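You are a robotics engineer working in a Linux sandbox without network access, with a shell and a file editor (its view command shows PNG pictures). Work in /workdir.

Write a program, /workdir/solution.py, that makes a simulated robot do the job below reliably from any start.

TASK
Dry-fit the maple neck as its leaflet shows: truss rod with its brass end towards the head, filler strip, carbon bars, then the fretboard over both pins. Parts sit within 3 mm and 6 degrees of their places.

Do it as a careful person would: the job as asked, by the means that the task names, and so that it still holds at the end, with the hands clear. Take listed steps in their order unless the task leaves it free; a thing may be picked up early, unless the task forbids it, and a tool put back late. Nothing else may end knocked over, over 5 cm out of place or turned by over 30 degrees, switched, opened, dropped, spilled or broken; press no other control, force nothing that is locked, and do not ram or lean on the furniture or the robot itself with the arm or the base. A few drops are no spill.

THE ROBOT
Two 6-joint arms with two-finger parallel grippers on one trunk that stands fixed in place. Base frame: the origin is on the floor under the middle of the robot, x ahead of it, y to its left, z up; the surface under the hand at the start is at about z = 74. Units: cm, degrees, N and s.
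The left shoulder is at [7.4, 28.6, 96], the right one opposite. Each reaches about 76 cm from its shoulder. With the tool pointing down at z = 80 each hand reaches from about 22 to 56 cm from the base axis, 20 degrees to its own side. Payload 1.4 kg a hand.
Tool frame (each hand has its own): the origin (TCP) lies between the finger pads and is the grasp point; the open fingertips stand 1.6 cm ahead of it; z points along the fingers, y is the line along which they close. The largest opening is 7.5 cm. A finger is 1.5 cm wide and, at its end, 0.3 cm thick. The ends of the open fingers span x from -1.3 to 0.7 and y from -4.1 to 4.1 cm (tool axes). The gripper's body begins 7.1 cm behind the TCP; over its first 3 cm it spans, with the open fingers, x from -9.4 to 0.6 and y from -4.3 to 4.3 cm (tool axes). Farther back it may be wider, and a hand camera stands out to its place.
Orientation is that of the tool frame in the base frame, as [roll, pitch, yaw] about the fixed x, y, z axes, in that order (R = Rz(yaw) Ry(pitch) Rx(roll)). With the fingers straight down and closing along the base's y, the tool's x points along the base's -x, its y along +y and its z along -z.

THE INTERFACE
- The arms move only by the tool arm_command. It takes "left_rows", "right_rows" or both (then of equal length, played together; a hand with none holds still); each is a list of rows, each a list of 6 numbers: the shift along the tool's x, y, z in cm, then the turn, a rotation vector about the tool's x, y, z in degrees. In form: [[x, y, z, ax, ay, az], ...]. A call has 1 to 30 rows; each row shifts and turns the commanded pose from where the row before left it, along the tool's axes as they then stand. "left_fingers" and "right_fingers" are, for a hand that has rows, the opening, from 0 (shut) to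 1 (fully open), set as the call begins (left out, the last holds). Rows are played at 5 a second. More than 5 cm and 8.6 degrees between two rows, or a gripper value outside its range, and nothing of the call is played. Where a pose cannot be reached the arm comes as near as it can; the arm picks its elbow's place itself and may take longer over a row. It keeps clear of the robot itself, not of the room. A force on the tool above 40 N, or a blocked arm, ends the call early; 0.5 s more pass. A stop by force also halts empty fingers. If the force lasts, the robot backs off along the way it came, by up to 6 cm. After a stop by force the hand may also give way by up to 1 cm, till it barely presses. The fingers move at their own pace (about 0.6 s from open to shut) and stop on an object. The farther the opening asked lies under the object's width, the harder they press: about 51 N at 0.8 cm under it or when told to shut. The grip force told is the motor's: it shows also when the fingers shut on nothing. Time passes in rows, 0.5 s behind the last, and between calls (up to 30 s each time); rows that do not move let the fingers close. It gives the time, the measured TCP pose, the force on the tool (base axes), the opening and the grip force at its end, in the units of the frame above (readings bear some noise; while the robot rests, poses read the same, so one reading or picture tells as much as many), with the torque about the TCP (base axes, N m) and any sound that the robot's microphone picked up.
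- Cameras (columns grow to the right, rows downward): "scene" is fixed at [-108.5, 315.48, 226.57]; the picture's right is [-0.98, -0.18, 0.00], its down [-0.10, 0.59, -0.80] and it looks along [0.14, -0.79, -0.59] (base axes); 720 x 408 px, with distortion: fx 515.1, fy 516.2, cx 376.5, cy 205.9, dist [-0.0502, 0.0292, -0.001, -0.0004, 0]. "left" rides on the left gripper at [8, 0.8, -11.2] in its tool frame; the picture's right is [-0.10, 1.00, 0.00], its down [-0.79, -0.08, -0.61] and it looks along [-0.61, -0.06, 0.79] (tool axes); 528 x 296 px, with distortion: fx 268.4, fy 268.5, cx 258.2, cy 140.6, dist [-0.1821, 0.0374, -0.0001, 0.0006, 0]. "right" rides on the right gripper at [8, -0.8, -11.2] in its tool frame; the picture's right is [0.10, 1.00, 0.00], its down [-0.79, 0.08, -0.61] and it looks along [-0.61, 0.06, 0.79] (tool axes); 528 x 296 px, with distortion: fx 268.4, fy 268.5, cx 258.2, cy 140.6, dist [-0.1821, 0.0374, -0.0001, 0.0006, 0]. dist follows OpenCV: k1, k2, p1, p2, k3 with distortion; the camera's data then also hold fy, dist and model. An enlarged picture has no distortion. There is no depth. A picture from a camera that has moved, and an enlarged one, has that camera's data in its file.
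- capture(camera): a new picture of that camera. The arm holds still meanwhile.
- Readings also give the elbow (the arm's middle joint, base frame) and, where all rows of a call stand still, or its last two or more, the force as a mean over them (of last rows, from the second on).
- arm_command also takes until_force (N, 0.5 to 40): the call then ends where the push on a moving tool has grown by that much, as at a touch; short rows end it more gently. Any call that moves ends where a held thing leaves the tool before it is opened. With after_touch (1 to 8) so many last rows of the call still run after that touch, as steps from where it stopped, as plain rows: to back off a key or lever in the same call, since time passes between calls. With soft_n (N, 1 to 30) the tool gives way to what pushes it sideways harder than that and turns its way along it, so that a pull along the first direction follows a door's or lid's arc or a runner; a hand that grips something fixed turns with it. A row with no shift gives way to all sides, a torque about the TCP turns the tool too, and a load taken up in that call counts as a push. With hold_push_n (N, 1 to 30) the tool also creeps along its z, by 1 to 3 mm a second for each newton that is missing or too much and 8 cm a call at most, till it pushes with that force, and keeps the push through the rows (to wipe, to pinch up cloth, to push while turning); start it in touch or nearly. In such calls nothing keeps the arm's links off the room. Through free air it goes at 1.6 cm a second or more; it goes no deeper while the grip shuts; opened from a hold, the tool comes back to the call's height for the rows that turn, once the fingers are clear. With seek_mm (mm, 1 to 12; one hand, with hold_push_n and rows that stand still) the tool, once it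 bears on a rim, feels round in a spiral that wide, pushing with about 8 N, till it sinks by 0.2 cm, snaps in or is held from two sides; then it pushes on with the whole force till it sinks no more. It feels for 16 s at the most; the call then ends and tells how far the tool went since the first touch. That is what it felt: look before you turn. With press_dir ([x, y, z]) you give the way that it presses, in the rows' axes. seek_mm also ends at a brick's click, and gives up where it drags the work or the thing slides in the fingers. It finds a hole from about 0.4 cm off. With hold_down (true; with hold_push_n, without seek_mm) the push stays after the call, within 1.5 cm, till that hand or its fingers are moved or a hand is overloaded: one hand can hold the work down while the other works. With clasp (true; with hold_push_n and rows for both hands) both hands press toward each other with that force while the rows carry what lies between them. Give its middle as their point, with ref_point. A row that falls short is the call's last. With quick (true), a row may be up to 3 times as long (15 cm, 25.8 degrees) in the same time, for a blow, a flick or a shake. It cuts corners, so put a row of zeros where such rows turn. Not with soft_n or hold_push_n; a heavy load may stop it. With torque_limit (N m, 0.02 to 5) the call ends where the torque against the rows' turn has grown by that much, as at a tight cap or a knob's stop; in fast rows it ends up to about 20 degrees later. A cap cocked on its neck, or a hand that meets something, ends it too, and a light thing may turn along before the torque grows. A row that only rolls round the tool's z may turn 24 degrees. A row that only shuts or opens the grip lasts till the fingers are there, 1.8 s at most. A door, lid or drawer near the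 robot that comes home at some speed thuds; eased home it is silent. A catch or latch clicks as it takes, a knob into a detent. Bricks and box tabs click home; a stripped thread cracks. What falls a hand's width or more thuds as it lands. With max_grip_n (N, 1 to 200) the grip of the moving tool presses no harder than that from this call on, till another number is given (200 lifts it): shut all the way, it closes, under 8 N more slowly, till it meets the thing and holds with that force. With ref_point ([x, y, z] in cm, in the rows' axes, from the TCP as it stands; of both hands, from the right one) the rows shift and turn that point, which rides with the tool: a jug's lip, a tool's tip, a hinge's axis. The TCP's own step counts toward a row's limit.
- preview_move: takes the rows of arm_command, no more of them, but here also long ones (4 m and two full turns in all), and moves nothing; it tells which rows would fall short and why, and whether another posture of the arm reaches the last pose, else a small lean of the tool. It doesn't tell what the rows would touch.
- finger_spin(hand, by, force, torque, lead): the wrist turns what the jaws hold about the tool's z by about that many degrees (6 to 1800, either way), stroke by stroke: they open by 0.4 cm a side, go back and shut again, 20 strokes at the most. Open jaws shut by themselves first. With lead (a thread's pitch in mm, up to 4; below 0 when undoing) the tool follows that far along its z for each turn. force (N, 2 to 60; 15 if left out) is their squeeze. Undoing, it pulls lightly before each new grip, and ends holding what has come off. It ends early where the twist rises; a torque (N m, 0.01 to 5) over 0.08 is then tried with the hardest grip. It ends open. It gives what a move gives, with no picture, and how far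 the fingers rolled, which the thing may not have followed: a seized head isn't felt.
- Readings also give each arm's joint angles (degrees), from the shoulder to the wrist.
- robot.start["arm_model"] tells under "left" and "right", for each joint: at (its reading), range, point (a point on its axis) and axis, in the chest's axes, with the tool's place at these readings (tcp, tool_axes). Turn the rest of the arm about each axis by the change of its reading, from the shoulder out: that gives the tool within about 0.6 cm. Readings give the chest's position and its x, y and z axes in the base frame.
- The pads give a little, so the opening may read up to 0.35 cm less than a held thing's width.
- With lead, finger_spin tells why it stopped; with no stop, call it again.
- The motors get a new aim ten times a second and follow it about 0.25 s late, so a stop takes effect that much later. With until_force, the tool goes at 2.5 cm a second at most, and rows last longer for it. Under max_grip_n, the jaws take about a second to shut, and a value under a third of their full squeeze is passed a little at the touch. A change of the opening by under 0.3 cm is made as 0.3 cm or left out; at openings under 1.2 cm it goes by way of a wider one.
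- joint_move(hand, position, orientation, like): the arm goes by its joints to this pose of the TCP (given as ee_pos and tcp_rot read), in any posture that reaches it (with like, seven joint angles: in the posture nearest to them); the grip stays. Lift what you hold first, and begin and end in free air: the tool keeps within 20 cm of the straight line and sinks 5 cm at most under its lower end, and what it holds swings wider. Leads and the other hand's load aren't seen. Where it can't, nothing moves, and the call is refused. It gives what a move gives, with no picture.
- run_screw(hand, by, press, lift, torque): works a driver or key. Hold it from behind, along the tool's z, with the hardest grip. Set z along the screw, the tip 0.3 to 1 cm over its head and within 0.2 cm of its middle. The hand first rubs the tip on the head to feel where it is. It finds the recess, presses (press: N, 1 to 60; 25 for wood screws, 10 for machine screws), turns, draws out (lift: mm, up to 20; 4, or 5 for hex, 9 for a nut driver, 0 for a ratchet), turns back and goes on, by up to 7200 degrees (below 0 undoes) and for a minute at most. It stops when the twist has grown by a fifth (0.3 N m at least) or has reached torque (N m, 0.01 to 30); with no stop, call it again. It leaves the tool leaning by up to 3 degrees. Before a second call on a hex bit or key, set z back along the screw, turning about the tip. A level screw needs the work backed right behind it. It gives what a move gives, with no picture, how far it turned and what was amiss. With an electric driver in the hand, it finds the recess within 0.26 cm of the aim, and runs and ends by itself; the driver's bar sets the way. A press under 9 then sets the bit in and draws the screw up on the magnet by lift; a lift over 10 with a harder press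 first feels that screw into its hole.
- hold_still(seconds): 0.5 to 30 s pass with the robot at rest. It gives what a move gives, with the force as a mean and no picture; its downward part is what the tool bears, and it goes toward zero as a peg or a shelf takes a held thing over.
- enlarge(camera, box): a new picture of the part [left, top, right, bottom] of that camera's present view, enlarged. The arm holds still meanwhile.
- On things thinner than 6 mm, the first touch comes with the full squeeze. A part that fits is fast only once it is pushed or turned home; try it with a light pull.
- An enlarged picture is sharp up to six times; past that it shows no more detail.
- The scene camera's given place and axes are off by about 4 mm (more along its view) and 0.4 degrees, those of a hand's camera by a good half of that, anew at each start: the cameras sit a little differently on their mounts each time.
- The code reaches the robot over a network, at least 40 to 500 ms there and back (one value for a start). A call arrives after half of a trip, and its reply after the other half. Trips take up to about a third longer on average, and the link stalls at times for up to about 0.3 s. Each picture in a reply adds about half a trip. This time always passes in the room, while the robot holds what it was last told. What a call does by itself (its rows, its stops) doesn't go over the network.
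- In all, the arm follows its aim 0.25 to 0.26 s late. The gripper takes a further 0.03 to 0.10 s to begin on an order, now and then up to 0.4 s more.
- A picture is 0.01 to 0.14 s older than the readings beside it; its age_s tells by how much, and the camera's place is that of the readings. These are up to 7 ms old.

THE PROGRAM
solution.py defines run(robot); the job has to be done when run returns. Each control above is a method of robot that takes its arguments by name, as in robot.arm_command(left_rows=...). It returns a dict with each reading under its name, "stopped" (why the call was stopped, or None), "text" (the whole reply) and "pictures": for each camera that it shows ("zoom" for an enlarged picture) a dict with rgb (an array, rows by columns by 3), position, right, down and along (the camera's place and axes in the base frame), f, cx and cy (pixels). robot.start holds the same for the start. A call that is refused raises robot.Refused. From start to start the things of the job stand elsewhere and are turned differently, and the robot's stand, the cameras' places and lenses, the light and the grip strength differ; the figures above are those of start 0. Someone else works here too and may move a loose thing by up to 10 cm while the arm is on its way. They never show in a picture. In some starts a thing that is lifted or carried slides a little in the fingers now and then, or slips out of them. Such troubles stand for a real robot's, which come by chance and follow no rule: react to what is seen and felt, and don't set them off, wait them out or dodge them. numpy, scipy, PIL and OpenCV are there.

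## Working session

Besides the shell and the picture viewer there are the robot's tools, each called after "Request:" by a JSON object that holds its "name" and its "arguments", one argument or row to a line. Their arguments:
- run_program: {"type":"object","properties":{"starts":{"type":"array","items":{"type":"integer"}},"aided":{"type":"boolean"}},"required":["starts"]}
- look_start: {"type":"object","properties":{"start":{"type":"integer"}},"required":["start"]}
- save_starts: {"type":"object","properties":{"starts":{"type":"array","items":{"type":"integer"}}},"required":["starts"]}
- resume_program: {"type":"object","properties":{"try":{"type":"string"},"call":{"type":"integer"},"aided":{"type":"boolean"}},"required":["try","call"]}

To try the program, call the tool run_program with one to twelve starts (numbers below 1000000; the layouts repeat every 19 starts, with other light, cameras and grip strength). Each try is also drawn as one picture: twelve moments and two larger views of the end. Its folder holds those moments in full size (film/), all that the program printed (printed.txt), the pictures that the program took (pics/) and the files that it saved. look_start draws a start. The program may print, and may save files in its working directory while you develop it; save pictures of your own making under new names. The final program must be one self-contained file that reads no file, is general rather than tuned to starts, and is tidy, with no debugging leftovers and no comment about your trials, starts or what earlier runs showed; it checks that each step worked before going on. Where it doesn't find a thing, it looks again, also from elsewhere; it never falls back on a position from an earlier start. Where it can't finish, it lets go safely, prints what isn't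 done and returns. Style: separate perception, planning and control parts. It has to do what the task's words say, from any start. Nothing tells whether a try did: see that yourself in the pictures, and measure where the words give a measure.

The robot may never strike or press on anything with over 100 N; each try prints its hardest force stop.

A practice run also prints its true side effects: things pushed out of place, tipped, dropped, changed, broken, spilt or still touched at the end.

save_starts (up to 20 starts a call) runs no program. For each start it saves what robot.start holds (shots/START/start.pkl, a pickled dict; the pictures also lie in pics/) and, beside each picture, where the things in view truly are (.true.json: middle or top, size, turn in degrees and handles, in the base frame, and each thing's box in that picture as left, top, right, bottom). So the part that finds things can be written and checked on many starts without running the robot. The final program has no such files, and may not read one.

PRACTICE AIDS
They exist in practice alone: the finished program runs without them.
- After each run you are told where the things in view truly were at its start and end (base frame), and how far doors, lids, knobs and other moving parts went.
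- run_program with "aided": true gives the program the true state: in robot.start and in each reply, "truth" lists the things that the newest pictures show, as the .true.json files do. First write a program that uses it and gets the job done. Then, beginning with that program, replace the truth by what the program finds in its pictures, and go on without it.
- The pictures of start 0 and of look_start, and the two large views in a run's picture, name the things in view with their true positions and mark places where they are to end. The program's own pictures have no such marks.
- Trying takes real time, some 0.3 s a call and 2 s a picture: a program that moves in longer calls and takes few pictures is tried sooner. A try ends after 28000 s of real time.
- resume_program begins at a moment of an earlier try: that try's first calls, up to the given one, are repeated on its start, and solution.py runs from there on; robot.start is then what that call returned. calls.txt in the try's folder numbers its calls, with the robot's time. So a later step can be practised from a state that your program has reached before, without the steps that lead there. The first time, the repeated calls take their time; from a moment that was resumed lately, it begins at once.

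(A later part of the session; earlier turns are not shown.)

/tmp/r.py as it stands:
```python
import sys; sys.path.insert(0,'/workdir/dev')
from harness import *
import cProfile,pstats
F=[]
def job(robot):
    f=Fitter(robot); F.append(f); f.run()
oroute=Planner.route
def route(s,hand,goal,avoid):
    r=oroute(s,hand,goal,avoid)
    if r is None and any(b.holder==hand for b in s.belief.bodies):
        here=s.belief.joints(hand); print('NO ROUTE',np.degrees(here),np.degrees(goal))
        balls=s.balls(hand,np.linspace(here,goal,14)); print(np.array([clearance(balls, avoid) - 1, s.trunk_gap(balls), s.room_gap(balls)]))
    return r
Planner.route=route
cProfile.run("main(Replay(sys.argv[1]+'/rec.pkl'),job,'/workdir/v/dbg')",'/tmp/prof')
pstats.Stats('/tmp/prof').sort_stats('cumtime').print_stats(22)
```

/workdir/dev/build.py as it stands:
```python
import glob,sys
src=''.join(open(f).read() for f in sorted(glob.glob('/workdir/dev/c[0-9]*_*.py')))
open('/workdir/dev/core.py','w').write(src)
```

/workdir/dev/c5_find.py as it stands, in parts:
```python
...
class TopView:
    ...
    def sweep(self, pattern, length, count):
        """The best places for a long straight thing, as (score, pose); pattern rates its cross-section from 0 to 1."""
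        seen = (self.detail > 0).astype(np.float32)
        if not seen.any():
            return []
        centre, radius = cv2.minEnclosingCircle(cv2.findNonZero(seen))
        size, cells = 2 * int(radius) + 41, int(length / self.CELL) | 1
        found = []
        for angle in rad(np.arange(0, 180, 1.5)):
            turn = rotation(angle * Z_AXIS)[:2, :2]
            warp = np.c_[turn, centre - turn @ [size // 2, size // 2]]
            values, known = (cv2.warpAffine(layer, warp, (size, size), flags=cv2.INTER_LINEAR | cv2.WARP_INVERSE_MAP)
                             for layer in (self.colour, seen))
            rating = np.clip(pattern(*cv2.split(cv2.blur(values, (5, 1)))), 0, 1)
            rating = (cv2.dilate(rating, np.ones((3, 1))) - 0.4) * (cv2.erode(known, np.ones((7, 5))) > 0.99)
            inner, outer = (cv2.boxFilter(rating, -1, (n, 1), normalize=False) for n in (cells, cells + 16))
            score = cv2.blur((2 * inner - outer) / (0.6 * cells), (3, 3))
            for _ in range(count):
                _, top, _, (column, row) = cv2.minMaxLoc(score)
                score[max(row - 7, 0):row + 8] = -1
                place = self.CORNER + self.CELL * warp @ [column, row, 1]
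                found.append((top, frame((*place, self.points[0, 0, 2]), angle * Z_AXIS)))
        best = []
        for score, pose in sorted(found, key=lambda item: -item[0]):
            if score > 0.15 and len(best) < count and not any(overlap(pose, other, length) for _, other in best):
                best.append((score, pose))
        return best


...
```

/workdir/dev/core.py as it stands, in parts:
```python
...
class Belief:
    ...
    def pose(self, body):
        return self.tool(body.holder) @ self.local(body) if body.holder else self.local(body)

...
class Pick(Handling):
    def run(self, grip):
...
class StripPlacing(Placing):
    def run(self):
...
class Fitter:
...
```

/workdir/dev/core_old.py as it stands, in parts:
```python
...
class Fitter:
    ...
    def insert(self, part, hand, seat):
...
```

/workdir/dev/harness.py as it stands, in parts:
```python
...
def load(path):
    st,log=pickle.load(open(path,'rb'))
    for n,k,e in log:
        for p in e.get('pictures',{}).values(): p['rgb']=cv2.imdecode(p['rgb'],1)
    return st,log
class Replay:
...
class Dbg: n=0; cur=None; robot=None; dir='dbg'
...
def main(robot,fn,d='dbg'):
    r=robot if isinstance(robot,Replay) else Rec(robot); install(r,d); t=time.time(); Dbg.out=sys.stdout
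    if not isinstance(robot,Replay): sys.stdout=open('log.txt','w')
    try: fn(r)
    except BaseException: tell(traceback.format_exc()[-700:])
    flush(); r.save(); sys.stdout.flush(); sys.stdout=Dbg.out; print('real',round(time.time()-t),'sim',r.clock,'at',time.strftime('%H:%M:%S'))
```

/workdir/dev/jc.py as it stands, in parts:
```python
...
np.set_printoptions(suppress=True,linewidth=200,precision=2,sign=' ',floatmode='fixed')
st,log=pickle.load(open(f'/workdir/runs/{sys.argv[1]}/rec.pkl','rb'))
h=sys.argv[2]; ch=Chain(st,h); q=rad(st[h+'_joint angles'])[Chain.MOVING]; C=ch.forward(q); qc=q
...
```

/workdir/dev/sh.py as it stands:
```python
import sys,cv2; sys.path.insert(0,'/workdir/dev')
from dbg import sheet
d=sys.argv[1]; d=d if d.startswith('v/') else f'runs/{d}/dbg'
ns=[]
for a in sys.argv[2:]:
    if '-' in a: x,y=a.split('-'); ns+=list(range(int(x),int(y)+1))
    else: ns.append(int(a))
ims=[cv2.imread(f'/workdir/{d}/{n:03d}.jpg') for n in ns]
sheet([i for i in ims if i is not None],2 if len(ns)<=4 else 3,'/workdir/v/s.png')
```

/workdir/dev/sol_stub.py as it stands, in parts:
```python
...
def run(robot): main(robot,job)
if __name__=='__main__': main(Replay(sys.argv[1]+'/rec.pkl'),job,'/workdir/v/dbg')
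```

```bash
cd /workdir && python3 /tmp/r.py runs/012_start1 2>&1 | cut -c1-200 | grep -A4 "NO ROUTE"; grep " go " runs/012_start1/log.txt | cut -c1-160; python3 dev/sh.py 012_start1 1-18
```

```text
NO ROUTE [ 30.13  46.5   85.2   71.1   96.03 -12.14] [-24.3    7.77 140.22  21.62  65.54 113.08]
[[ 1.78  3.94  6.05  8.38 10.65 12.63 12.27 12.21 12.23  8.48  6.97  8.92 13.29 18.63]
 [ 0.32 -2.93 -4.79 -3.65 -2.77 -2.21  0.8   5.18 10.25 11.75 10.21  8.36  7.97  5.13]
 [-1.92 -3.3  -4.61 -5.75 -6.64 -7.19 -7.37 -7.16 -6.57 -5.63 -4.4  -2.96 -1.39  0.2 ]]
   go l 54s #29 [28.5 27.9 97.4] dq [-31.  -23.7   0.   57.1  13.8  25.2] eq [-0.  -0.4 -0.1 -0.2  0.2 -0.1] e [0.11 0.08 0.18] F [1.8, -0.5, 0.1] gap 7.51
NO ROUTE [ 30.13  46.5   85.1   71.3   96.03 -12.14] [-24.3    7.77 140.22  21.62  65.54 113.08]
[[24.12 27.37 30.5  33.33 35.49 35.23 35.13 34.6  32.67 32.34 33.57 36.29 39.57 43.8 ]
 [ 0.31 -2.95 -4.88 -3.72 -2.83 -2.26  0.79  5.17 10.24 11.75 10.21  8.37  7.97  5.13]
 [-1.82 -3.21 -4.53 -5.68 -6.58 -7.14 -7.34 -7.14 -6.55 -5.62 -4.4  -2.96 -1.39  0.2 ]]
[ 54.1] n(r)
   go l 3s #1 [ 31.3  15.1 101.9] dq [-20.5 -42.1  43.8 -21.2  11.5 -22.1] eq [ 0.   0.1 -0.3  0.3  0.3 -0. ] e [0.04 0.06 0.11] F [2.6, -2.1, 2.5] gap 7.51
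   go r 7s #4 [ 31.1 -14.7 101.7] dq [ 54.2 -15.2   5.4  -9.8  11.1  52. ] eq [ 0.1 -0.2  0.2 -0.1 -0.   0.2] e [-0.07  0.05 -0.01] F [2.5, -0.2, 0.6] gap 7.51
   go l 16s #7 [23.2 -1.4 97.2] dq [ 27.2   9.7   1.4 -17.  -12.8 -29. ] eq [ 0.1  0.3  0.1  0.1  0.2 -0. ] e [-0.03  0.05 -0.19] F [0.7, -0.3, 1.4] gap 7.51
   go r 20s #9 [ 18.1 -22.6  97.7] dq [ -6.8 -25.   25.3  14.2  -2.9  31.5] eq [-0.4 -0.6 -0.2  0.1 -0.2 -0.3] e [ 0.01 -0.07  0.21] F [0.9, 0.8, 2.1] gap 7.51
   go r 29s #11 [ 33.2 -16.9  83.8] dq [  4.1  75.9 -42.7  -3.1  -3.  -74.9] eq [ 0.   0.   0.2 -0.5 -0.1  0.2] e [ 0.02  0.08 -0.16] F [-3.4, -3.3, 1.1] gap 7.
   go l 32s #12 [41.1  2.2 87.2] dq [-25.8  17.6   4.6 -31.  -14.3 -21.1] eq [ 0.1  0.2 -0.2  0.4  0.3  0.3] e [-0.07  0.05 -0.1 ] F [-1.1, 0.4, 1.1] gap 7.51
   go r 36s #16 [ 32.7 -17.5  78.8] dq [-0.3  6.1  3.  -7.5  0.  -0.4] eq [-0.1 -0.1  0.2 -0.   0.1 -0.1] e [-0.06 -0.1   0.01] F [-0.1, -0.8, 2.0] gap 2.52
   go r 40s #18 [ 32.8 -17.3  77.2] dq [ 0.1  2.   0.1 -2.3 -0.   0.2] eq [ 0.1 -0.  -0.2  0.1  0.   0.2] e [0.05 0.09 0.07] F [0.7, 0.0, 1.1] gap 2.52
   go r 43s #20 [ 32.8 -17.5  77. ] dq [-0.   0.1  0.2 -0.3  0.  -0.1] eq [-0.1  0.2 -0.  -0.1  0.1 -0.1] e [ 0.03 -0.05 -0.14] F [-1.2, -0.7, 1.5] gap 2.52
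   go r 48s #24 [ 33.5 -17.   82. ] dq [ 0.1 -7.4 -1.9  9.2 -0.1  0. ] eq [-0.1  0.8 -0.4 -2.3  0.1  0.1] e [ 0.77  0.4  -0.87] F [1.9, 1.2, -4.4] gap 0.52
   go l 54s #29 [28.5 27.9 97.4] dq [-31.  -23.7   0.   57.1  13.8  25.2] eq [-0.  -0.4 -0.1 -0.2  0.2 -0.1] e [0.11 0.08 0.18] F [1.8, -0.5, 0.1] gap 7.51[ WARN:0@0.025] global loadsave.cpp:275 findDecoder imread_('/workdir/runs/012_start1/dbg/018.jpg'): can't open/read file: check file path/integrity
```

View /workdir/v/s.png

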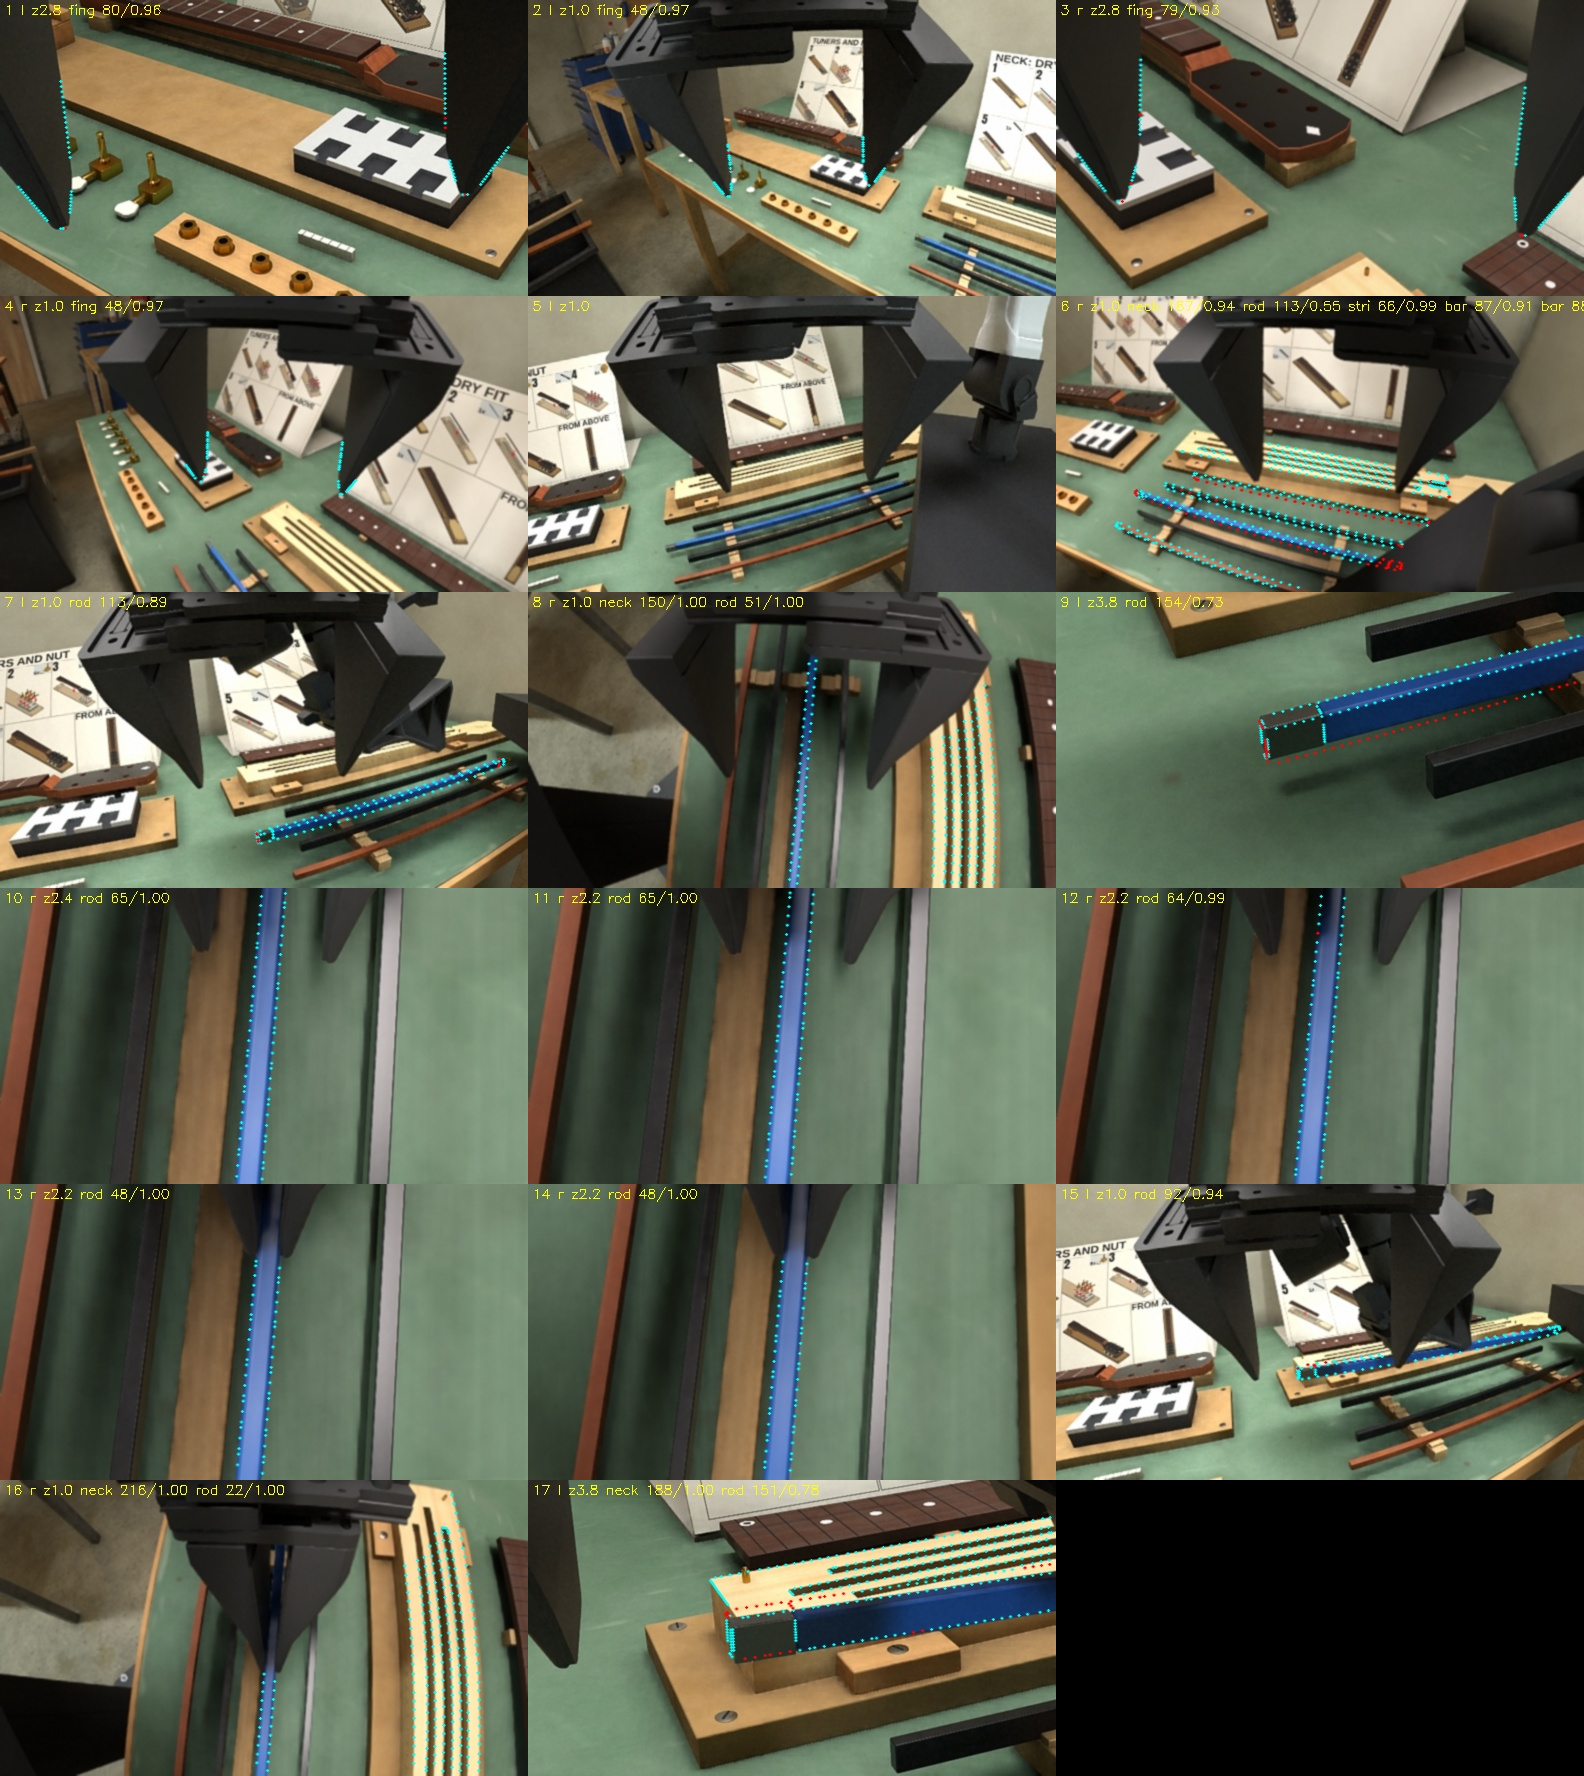

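```bash
cd /workdir && sed -i 's/centre, radius = cv2.minEnclosingCircle(cv2.findNonZero(seen))/centre, radius = cv2.minEnclosingCircle(cv2.convexHull(cv2.findNonZero(seen)))/' dev/c5_find.py && python3 dev/build.py && cat > /tmp/r2.py <<'E'
import sys; sys.path.insert(0,'/workdir/dev')
from harness import *
F=[]
def job(robot):
    f=Fitter(robot); F.append(f); f.run()
oput=Belief.put
def put(s,b,pose,d):
    d=list(d)
    if b.kind=='neck': d[2]=1.0
    oput(s,b,pose,d)
Belief.put=put
otell=tell
oob=Belief.observe
def ob(s,h,b,*a):
    r=oob(s,h,b,*a); n=s.bodies[0]
    if r and b.kind!='neck': print('Z',Dbg.n,b.kind,'%.2f +- %.2f'%(s.pose(n)[2,3],np.sqrt(s.spread[n.slot,n.slot][2,2])),file=sys.stderr)
    return r
Belief.observe=ob
main(Replay(sys.argv[1]+'/rec.pkl'),job,'/workdir/v/dbg')
E
for s in 0 5 1; do python3 /tmp/r2.py runs/012_start$s 2>&1 | grep "^Z" | awk 'NR%3==0' | tr '\n' ';'; echo; done; ls runs/012_start5/film; cat shots/5/pics/*left*.true.json | head -60
```

```text
Z 6 filler 77.52 +- 0.07;Z 6 bar 77.49 +- 0.06;Z 7 rod 77.46 +- 0.06;Z 10 rod 77.44 +- 0.05;Z 13 rod 77.44 +- 0.05;Z 16 rod 77.44 +- 0.05;Z 19 rod 77.44 +- 0.04;Z 22 rod 77.45 +- 0.04;Z 25 rod 77.45 +- 0.04;Z 28 rod 77.45 +- 0.04;Z 31 rod 77.45 +- 0.04;Z 34 rod 77.45 +- 0.04;Z 38 filler 77.41 +- 0.04;
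Z 6 bar 77.40 +- 0.08;Z 6 bar 77.40 +- 0.08;Z 9 rod 77.39 +- 0.07;Z 12 rod 77.39 +- 0.07;Z 15 rod 77.38 +- 0.07;Z 18 rod 77.38 +- 0.06;Z 21 rod 77.36 +- 0.05;Z 24 rod 77.36 +- 0.05;Z 27 rod 77.36 +- 0.05;Z 30 rod 77.36 +- 0.05;Z 33 rod 77.36 +- 0.05;Z 36 rod 77.36 +- 0.05;
Z 6 bar 76.46 +- 0.47;Z 6 bar 77.17 +- 0.24;
00_0s.png
01_5s.png
02_33s.png
03_39s.png
04_44s.png
05_50s.png
06_61s.png
07_68s.png
08_76s.png
09_85s.png
10_96s.png
11_98s.png
{"time_s": 0.0, "things": [{"name": "truss rod", "centre": [40.7, -17.2, 75.7], "size": [43.3, 0.9, 1.0], "yaw": -83.0, "tilt": 0, "foot_top_z": [75.2, 76.1], "box": [62, 95, 309, 142]}, {"name": "mahogany filler strip", "centre": [34.7, -17.9, 75.5], "size": [40.6, 0.6, 0.6], "yaw": -83.0, "tilt": 0, "foot_top_z": [75.2, 75.8], "box": [49, 57, 294, 113]}, {"name": "carbon bar", "centre": [37.7, -17.6, 75.7], "size": [37.0, 0.5, 1.0], "yaw": -83.0, "tilt": 0, "foot_top_z": [75.2, 76.1], "box": [65, 79, 282, 126]}, {"name": "carbon bar", "centre": [43.8, -17.6, 75.7], "size": [37.0, 0.5, 1.0], "yaw": -83.0, "tilt": 0, "foot_top_z": [75.2, 76.1], "box": [81, 117, 283, 154]}, {"name": "slotted fretboard", "centre": [65.0, -15.0, 75.5], "size": [46.0, 5.9, 0.6], "yaw": -91.0, "tilt": 0, "foot_top_z": [75.2, 75.8], "box": [194, 203, 322, 222]}, {"name": "strip rest", "centre": [39.2, -17.0, 74.7], "size": [25.4, 12.0, 1.5], "yaw": -83.0, "tilt": 0, "foot_top_z": [74.0, 75.5], "box": [80, 54, 255, 150]}, {"name": "tuner bushing", "centre": [36.5, 25.5, 75.6], "size": [1.5, 1.5, 1.5], "yaw": -5.0, "tilt": 0, "foot_top_z": [74.8, 76.3], "box": [447, 81, 458, 92]}, {"name": "tuner bushing", "centre": [36.5, 28.7, 75.6], "size": [1.5, 1.5, 1.5], "yaw": -22.0, "tilt": 0, "foot_top_z": [74.8, 76.3], "box": [465, 81, 478, 93]}, {"name": "tuner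 bushing", "centre": [36.5, 31.9, 75.6], "size": [1.5, 1.5, 1.5], "yaw": -39.0, "tilt": 0, "foot_top_z": [74.8, 76.3], "box": [484, 81, 495, 93]}, {"name": "fretboard rest", "centre": [65.0, -15.0, 74.6], "size": [27.4, 6.6, 1.2], "yaw": -91.0, "tilt": 0, "foot_top_z": [74.0, 75.2], "box": [268, 198, 275, 204]}, {"name": "bushing block", "centre": [36.5, 33.5, 74.8], "size": [20.0, 3.2, 1.6], "yaw": -90.0, "tilt": 0, "foot_top_z": [74.0, 75.6], "box": [431, 63, 542, 101]}, {"name": "tuner bushing", "centre": [36.5, 35.1, 75.6], "size": [1.5, 1.5, 1.5], "yaw": -56.0, "tilt": 0, "foot_top_z": [74.8, 76.3], "box": [501, 82, 513, 92]}, {"name": "slotted bone nut", "centre": [41.8, 33.5, 74.5], "size": [4.4, 0.5, 1.0], "yaw": -86.0, "tilt": 0, "foot_top_z": [74.0, 74.9], "box": [467, 107, 493, 116]}]}
```

View /workdir/runs/012_start5/film.png

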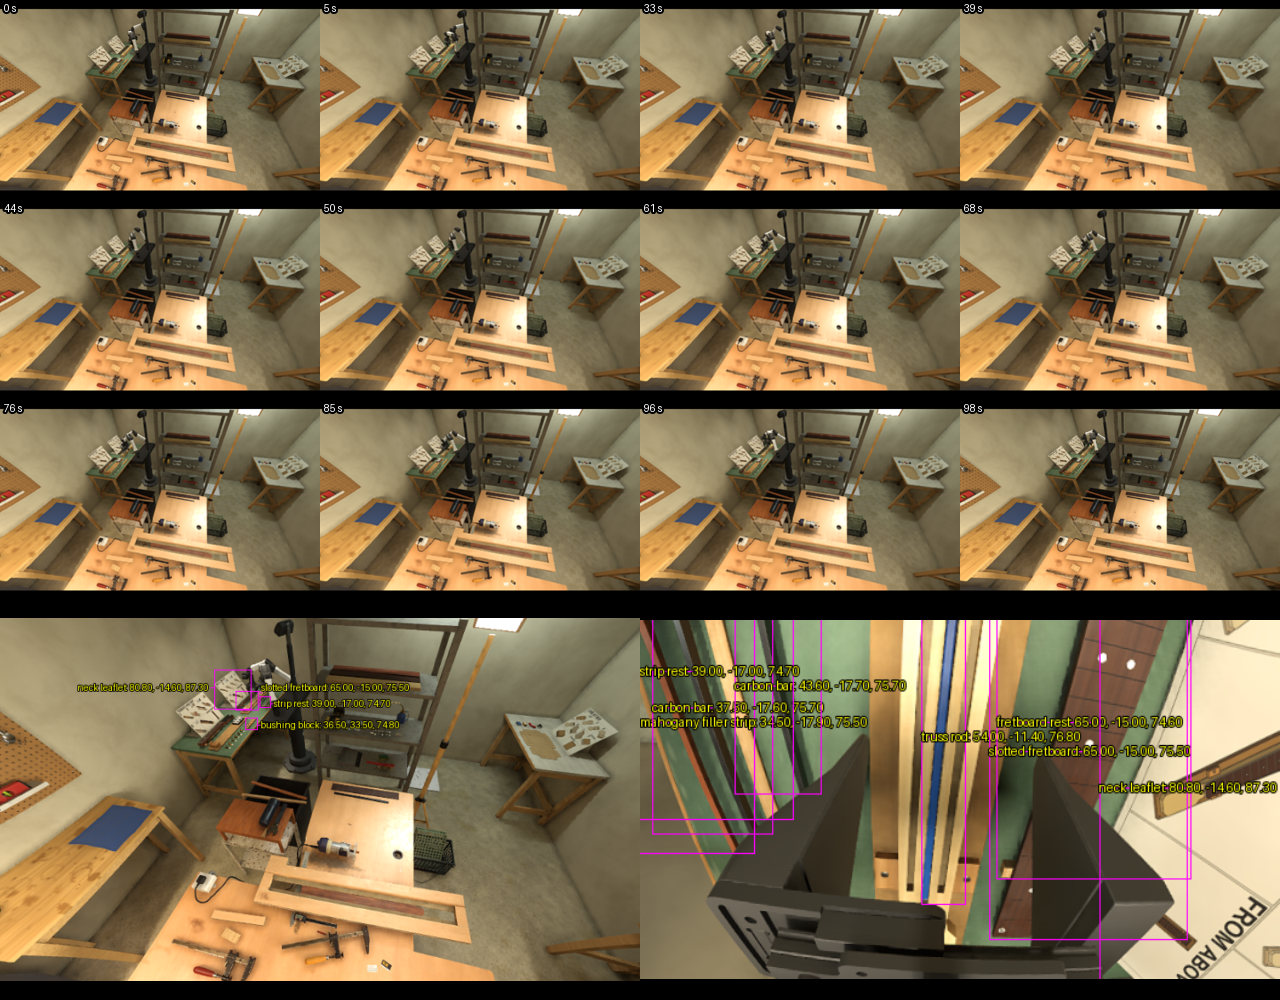

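```bash
cd /workdir && cat > dev/tr.py <<'E'
import sys,pickle
st,log=pickle.load(open(f'/workdir/runs/{sys.argv[1]}/rec.pkl','rb'))
last={}
for i,(n,k,e) in enumerate(log):
    for t in e.get('truth',[]):
        nm=t['name']
        if not any(w in nm for w in sys.argv[2:]): continue
        key=(tuple(t['centre']),t['yaw'],t['tilt'],tuple(t['foot_top_z']))
        if key not in last.setdefault(nm,[])[-3:]: print(i+1,e.get('clock'),nm,*key)
        last[nm].append(key)
E
python3 dev/tr.py 009_start5 rod filler; python3 dev/sh.py 009_start5 28-32 52-60 80-86
```

```text
1 2.4 truss rod (40.7, -17.2, 75.7) -83.0 0 (75.2, 76.1)
1 2.4 mahogany filler strip (34.7, -17.9, 75.5) -83.0 0 (75.2, 75.8)
22 42.9 truss rod (40.5, -17.2, 81.1) -83.0 1 (80.6, 81.5)
22 42.9 mahogany filler strip (34.5, -17.9, 75.5) -83.0 0 (75.2, 75.8)
23 None truss rod (40.5, -17.2, 81.1) -83.0 1 (80.6, 81.6)
26 46.1 truss rod (40.6, -17.2, 81.1) -83.0 1 (80.6, 81.6)
28 48.7 truss rod (53.8, -11.6, 81.8) -90.0 3 (80.5, 83.1)
30 50.8 truss rod (53.9, -11.7, 79.0) -90.0 2 (77.7, 80.2)
33 52.5 truss rod (53.9, -11.8, 78.6) -90.0 3 (77.2, 80.0)
36 54.3 truss rod (54.0, -11.7, 78.5) -90.0 2 (77.1, 79.9)
39 59.1 truss rod (53.9, -11.6, 77.9) -90.0 3 (76.4, 79.3)
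42 61.3 truss rod (54.0, -11.1, 78.3) -90.0 2 (76.9, 79.7)
45 66.0 truss rod (54.1, -11.1, 77.4) -90.0 1 (76.8, 78.0)
48 68.0 truss rod (54.0, -11.1, 76.3) -90.0 0 (75.8, 76.8)
63 85.8 mahogany filler strip (34.5, -17.9, 75.5) -84.0 0 (75.2, 75.8)
65 88.7 mahogany filler strip (34.7, -17.8, 81.5) -84.0 0 (81.2, 81.8)
69 92.3 mahogany filler strip (34.7, -17.8, 81.5) -84.0 1 (81.2, 81.8)
71 95.4 mahogany filler strip (54.1, -10.0, 82.2) -90.0 2 (81.2, 83.1)
73 97.5 mahogany filler strip (54.1, -9.8, 79.1) -90.0 2 (78.2, 80.1)
76 99.3 mahogany filler strip (54.1, -9.8, 79.1) -90.0 2 (78.1, 80.0)
77 None mahogany filler strip (54.1, -9.8, 79.0) -90.0 2 (78.1, 80.0)
79 101.5 mahogany filler strip (54.2, -9.9, 78.4) -90.0 2 (77.4, 79.5)
82 106.5 mahogany filler strip (54.2, -10.0, 78.5) -90.0 1 (77.8, 79.3)
85 108.5 mahogany filler strip (54.1, -10.2, 78.2) -91.0 2 (77.4, 79.1)
88 113.1 mahogany filler strip (54.2, -9.8, 77.7) -90.0 0 (77.4, 78.0)
91 115.5 mahogany filler strip (54.0, -9.8, 77.1) -90.0 90 (76.8, 77.4)
```

View /workdir/v/s.png

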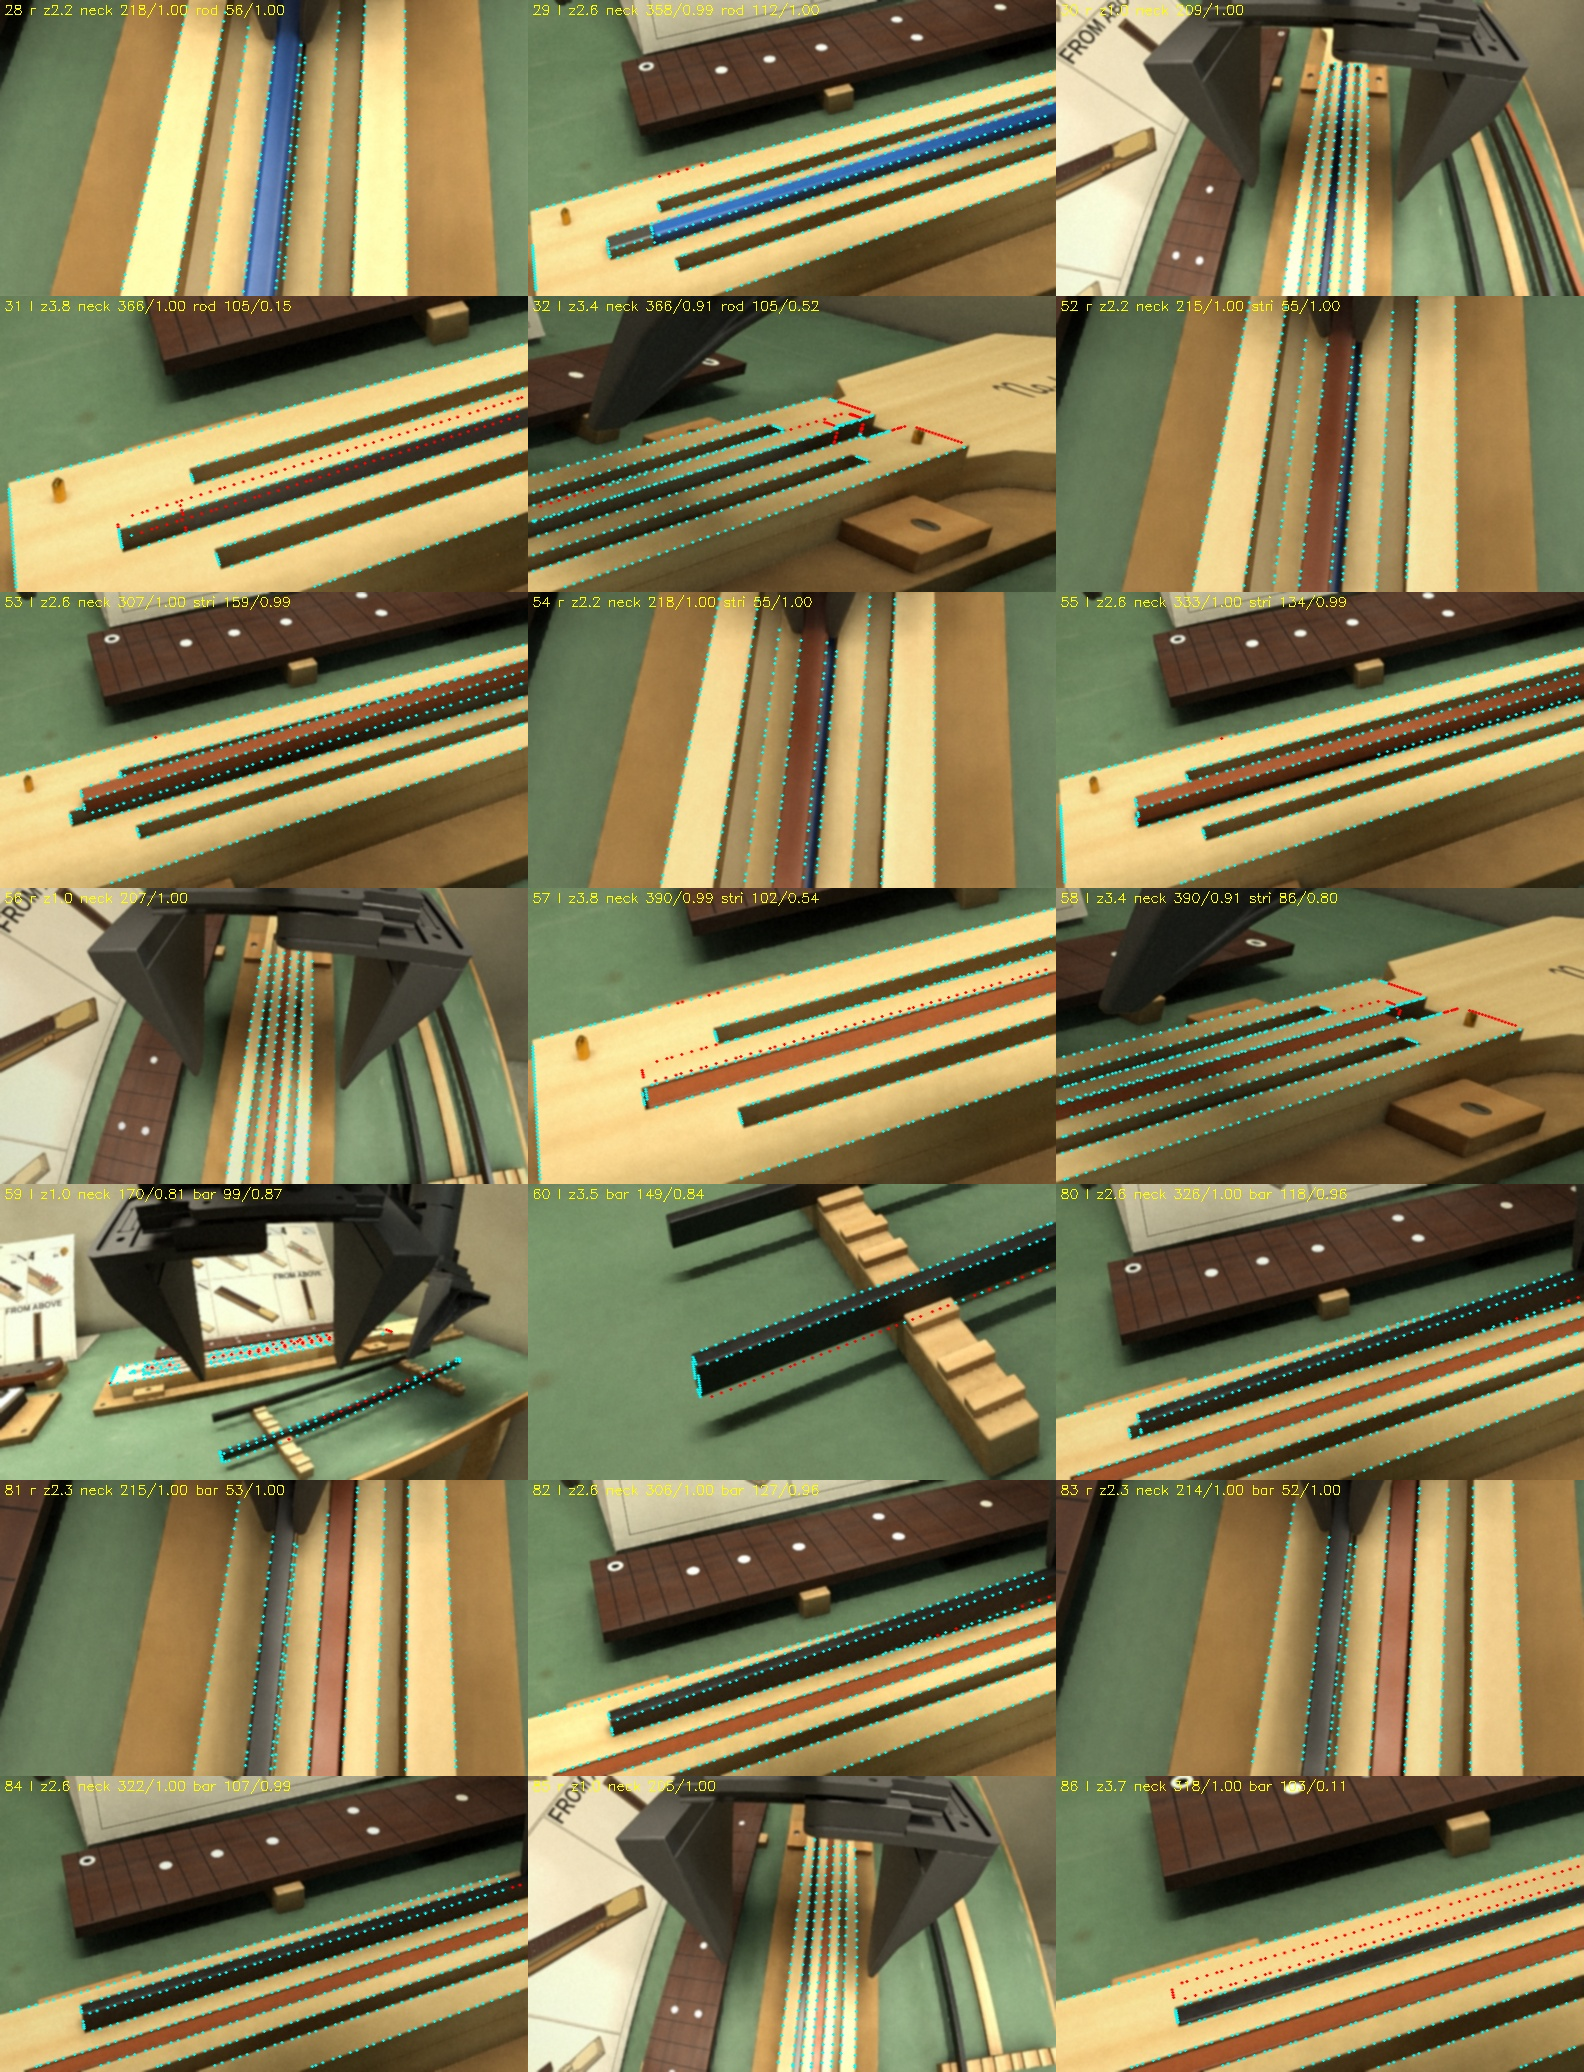

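```bash
cd /workdir && grep -a "hover\|press\|swept\|slid\|down" runs/009_start5/log.txt | cut -c1-150; python3 dev/tr.py 009_start5 bar | tail -12;  python3 dev/tr.py 012_start5 rod;  python3 dev/tr.py 012_start0 rod; python3 dev/sh.py 009_start5 44-55
```

```text
[ 50.8] hover (np.True_, np.True_) [ 0.47 -0.17  0.26  0.45 -0.11  0.98  0.44 -0.05  1.7 ]
[ 52.5] hover (np.True_, np.True_) [ 0.64 -0.04 -0.3   0.62 -0.11  0.62  0.6  -0.17  1.54]
[ 54.3] press (np.True_, np.True_) [ 0.53  0.07 -0.36  0.51 -0.02  0.52  0.49 -0.11  1.39]
[ 59.1] swept (np.True_, np.True_) [ 0.47  0.02 -1.12  0.45 -0.07 -0.16  0.43 -0.16  0.81]
[ 61.3] slid (np.True_, np.True_) [-0.11  0.02 -0.61 -0.13  0.03  0.27 -0.15  0.03  1.15]
[ 66.0] down -0.60 (np.True_, np.True_) [-0.14  0.07 -0.71 -0.14  0.05 -0.59 -0.14  0.03 -0.48]
[ 97.5] hover (np.True_, np.True_) [0.17 0.16 0.74 0.16 0.12 1.38 0.15 0.09 2.03]
[ 99.3] hover (np.True_, np.True_) [0.3  0.09 0.66 0.29 0.1  1.3  0.28 0.12 1.95]
[101.5] press (np.True_, np.True_) [-0.05  0.25 -0.   -0.06  0.2   0.71 -0.07  0.15  1.42]
[106.5] swept (np.True_, np.True_) [0.08 0.26 0.33 0.08 0.25 0.8  0.07 0.25 1.26]
[108.5] slid (np.True_, np.True_) [ 0.25  0.32 -0.01  0.24  0.12  0.54  0.23 -0.07  1.09]
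[113.1] down -0.14 (np.True_, np.True_) [-0.17  0.2  -0.05 -0.17  0.18  0.02 -0.17  0.15  0.09]
[155.9] hover (np.True_, np.True_) [0.54 0.4  1.2  0.53 0.34 1.86 0.51 0.29 2.51]
[158.2] hover (np.True_, np.True_) [0.45 0.37 1.01 0.44 0.27 1.59 0.43 0.17 2.17]
[160.4] press (np.True_, np.True_) [ 0.33  0.23 -0.01  0.31  0.13  0.8   0.3   0.03  1.61]
[165.2] swept (np.True_, np.True_) [ 0.3   0.07 -0.58  0.28  0.06  0.19  0.27  0.04  0.96]
[167.2] slid (np.True_, np.True_) [-0.08  0.03 -0.46 -0.1  -0.02  0.32 -0.12 -0.07  1.1 ]
[172.0] down -0.58 (np.True_, np.True_) [-0.1   0.11 -0.4  -0.1   0.06 -0.37 -0.1   0.01 -0.34]
112 137.6 carbon bar (37.4, -17.6, 75.7) -84.0 0 (75.2, 76.2)
114 140.5 carbon bar (37.6, -17.6, 81.5) -84.0 0 (81.0, 82.0)
118 145.9 carbon bar (27.0, -27.5, 95.1) -1.0 14 (90.0, 100.1)
119 148.7 carbon bar (27.0, -27.5, 95.1) -1.0 14 (90.0, 100.2)
121 153.8 carbon bar (55.4, -10.6, 82.2) -90.0 2 (81.0, 83.4)
123 155.9 carbon bar (55.7, -10.5, 79.8) -90.0 2 (78.6, 80.9)
126 158.2 carbon bar (55.6, -10.4, 79.5) -90.0 2 (78.4, 80.6)
129 160.4 carbon bar (55.5, -10.3, 78.7) -90.0 3 (77.5, 80.0)
132 165.2 carbon bar (55.4, -10.3, 78.1) -90.0 3 (76.9, 79.3)
135 167.2 carbon bar (55.3, -9.9, 78.3) -90.0 3 (77.1, 79.5)
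138 172.0 carbon bar (55.4, -9.9, 77.6) -90.0 1 (77.1, 78.1)
141 174.0 carbon bar (55.4, -9.9, 76.9) -90.0 0 (76.4, 77.4)
1 2.5 truss rod (40.7, -17.2, 75.7) -83.0 0 (75.2, 76.1)
28 55.4 truss rod (40.7, -17.2, 81.4) -83.0 1 (80.8, 82.1)
33 58.8 truss rod (53.8, -11.6, 82.5) -90.0 2 (81.1, 83.8)
38 64.7 truss rod (53.9, -11.7, 78.9) -90.0 3 (77.5, 80.3)
41 68.1 truss rod (53.8, -11.6, 78.9) -90.0 2 (77.6, 80.2)
44 71.8 truss rod (54.3, -11.7, 79.2) -90.0 2 (78.0, 80.3)
47 75.6 truss rod (54.1, -11.5, 79.4) -90.0 2 (78.3, 80.5)
50 77.9 truss rod (53.9, -11.7, 78.8) -90.0 4 (76.7, 80.9)
53 80.1 truss rod (53.9, -11.3, 78.5) -90.0 4 (76.5, 80.5)
56 85.4 truss rod (54.0, -11.4, 77.3) -90.0 1 (76.6, 78.0)
59 87.4 truss rod (54.0, -11.4, 76.8) -90.0 1 (75.8, 77.8)
1 2.0 truss rod (30.7, -10.5, 75.7) -96.0 0 (75.2, 76.1)
20 42.2 truss rod (30.6, -10.5, 75.7) -96.0 1 (75.2, 76.2)
22 45.2 truss rod (30.4, -10.5, 81.4) -96.0 1 (80.8, 82.1)
27 48.7 truss rod (43.9, -1.9, 82.3) -90.0 2 (81.2, 83.4)
28 52.0 truss rod (43.9, -1.9, 82.3) -90.0 2 (81.2, 83.3)
32 55.1 truss rod (43.7, -1.7, 78.9) -90.0 2 (77.7, 80.2)
35 58.4 truss rod (43.8, -1.8, 78.9) -90.0 2 (77.6, 80.1)
38 61.9 truss rod (44.1, -1.7, 79.3) -90.0 2 (78.1, 80.5)
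41 64.2 truss rod (43.9, -1.3, 79.3) -90.0 4 (77.4, 81.3)
44 68.1 truss rod (43.7, -1.1, 79.2) -90.0 4 (77.4, 81.0)
47 72.8 truss rod (43.9, -1.3, 79.1) -90.0 5 (77.0, 81.2)
50 74.7 truss rod (44.0, -1.3, 79.0) -90.0 5 (76.9, 81.1)
52 None truss rod (44.0, -1.2, 79.0) -90.0 5 (76.9, 81.1)
53 79.7 truss rod (44.0, -1.4, 77.5) -90.0 2 (76.6, 78.4)
56 81.6 truss rod (44.0, -1.4, 76.8) -90.0 1 (75.8, 77.8)
```

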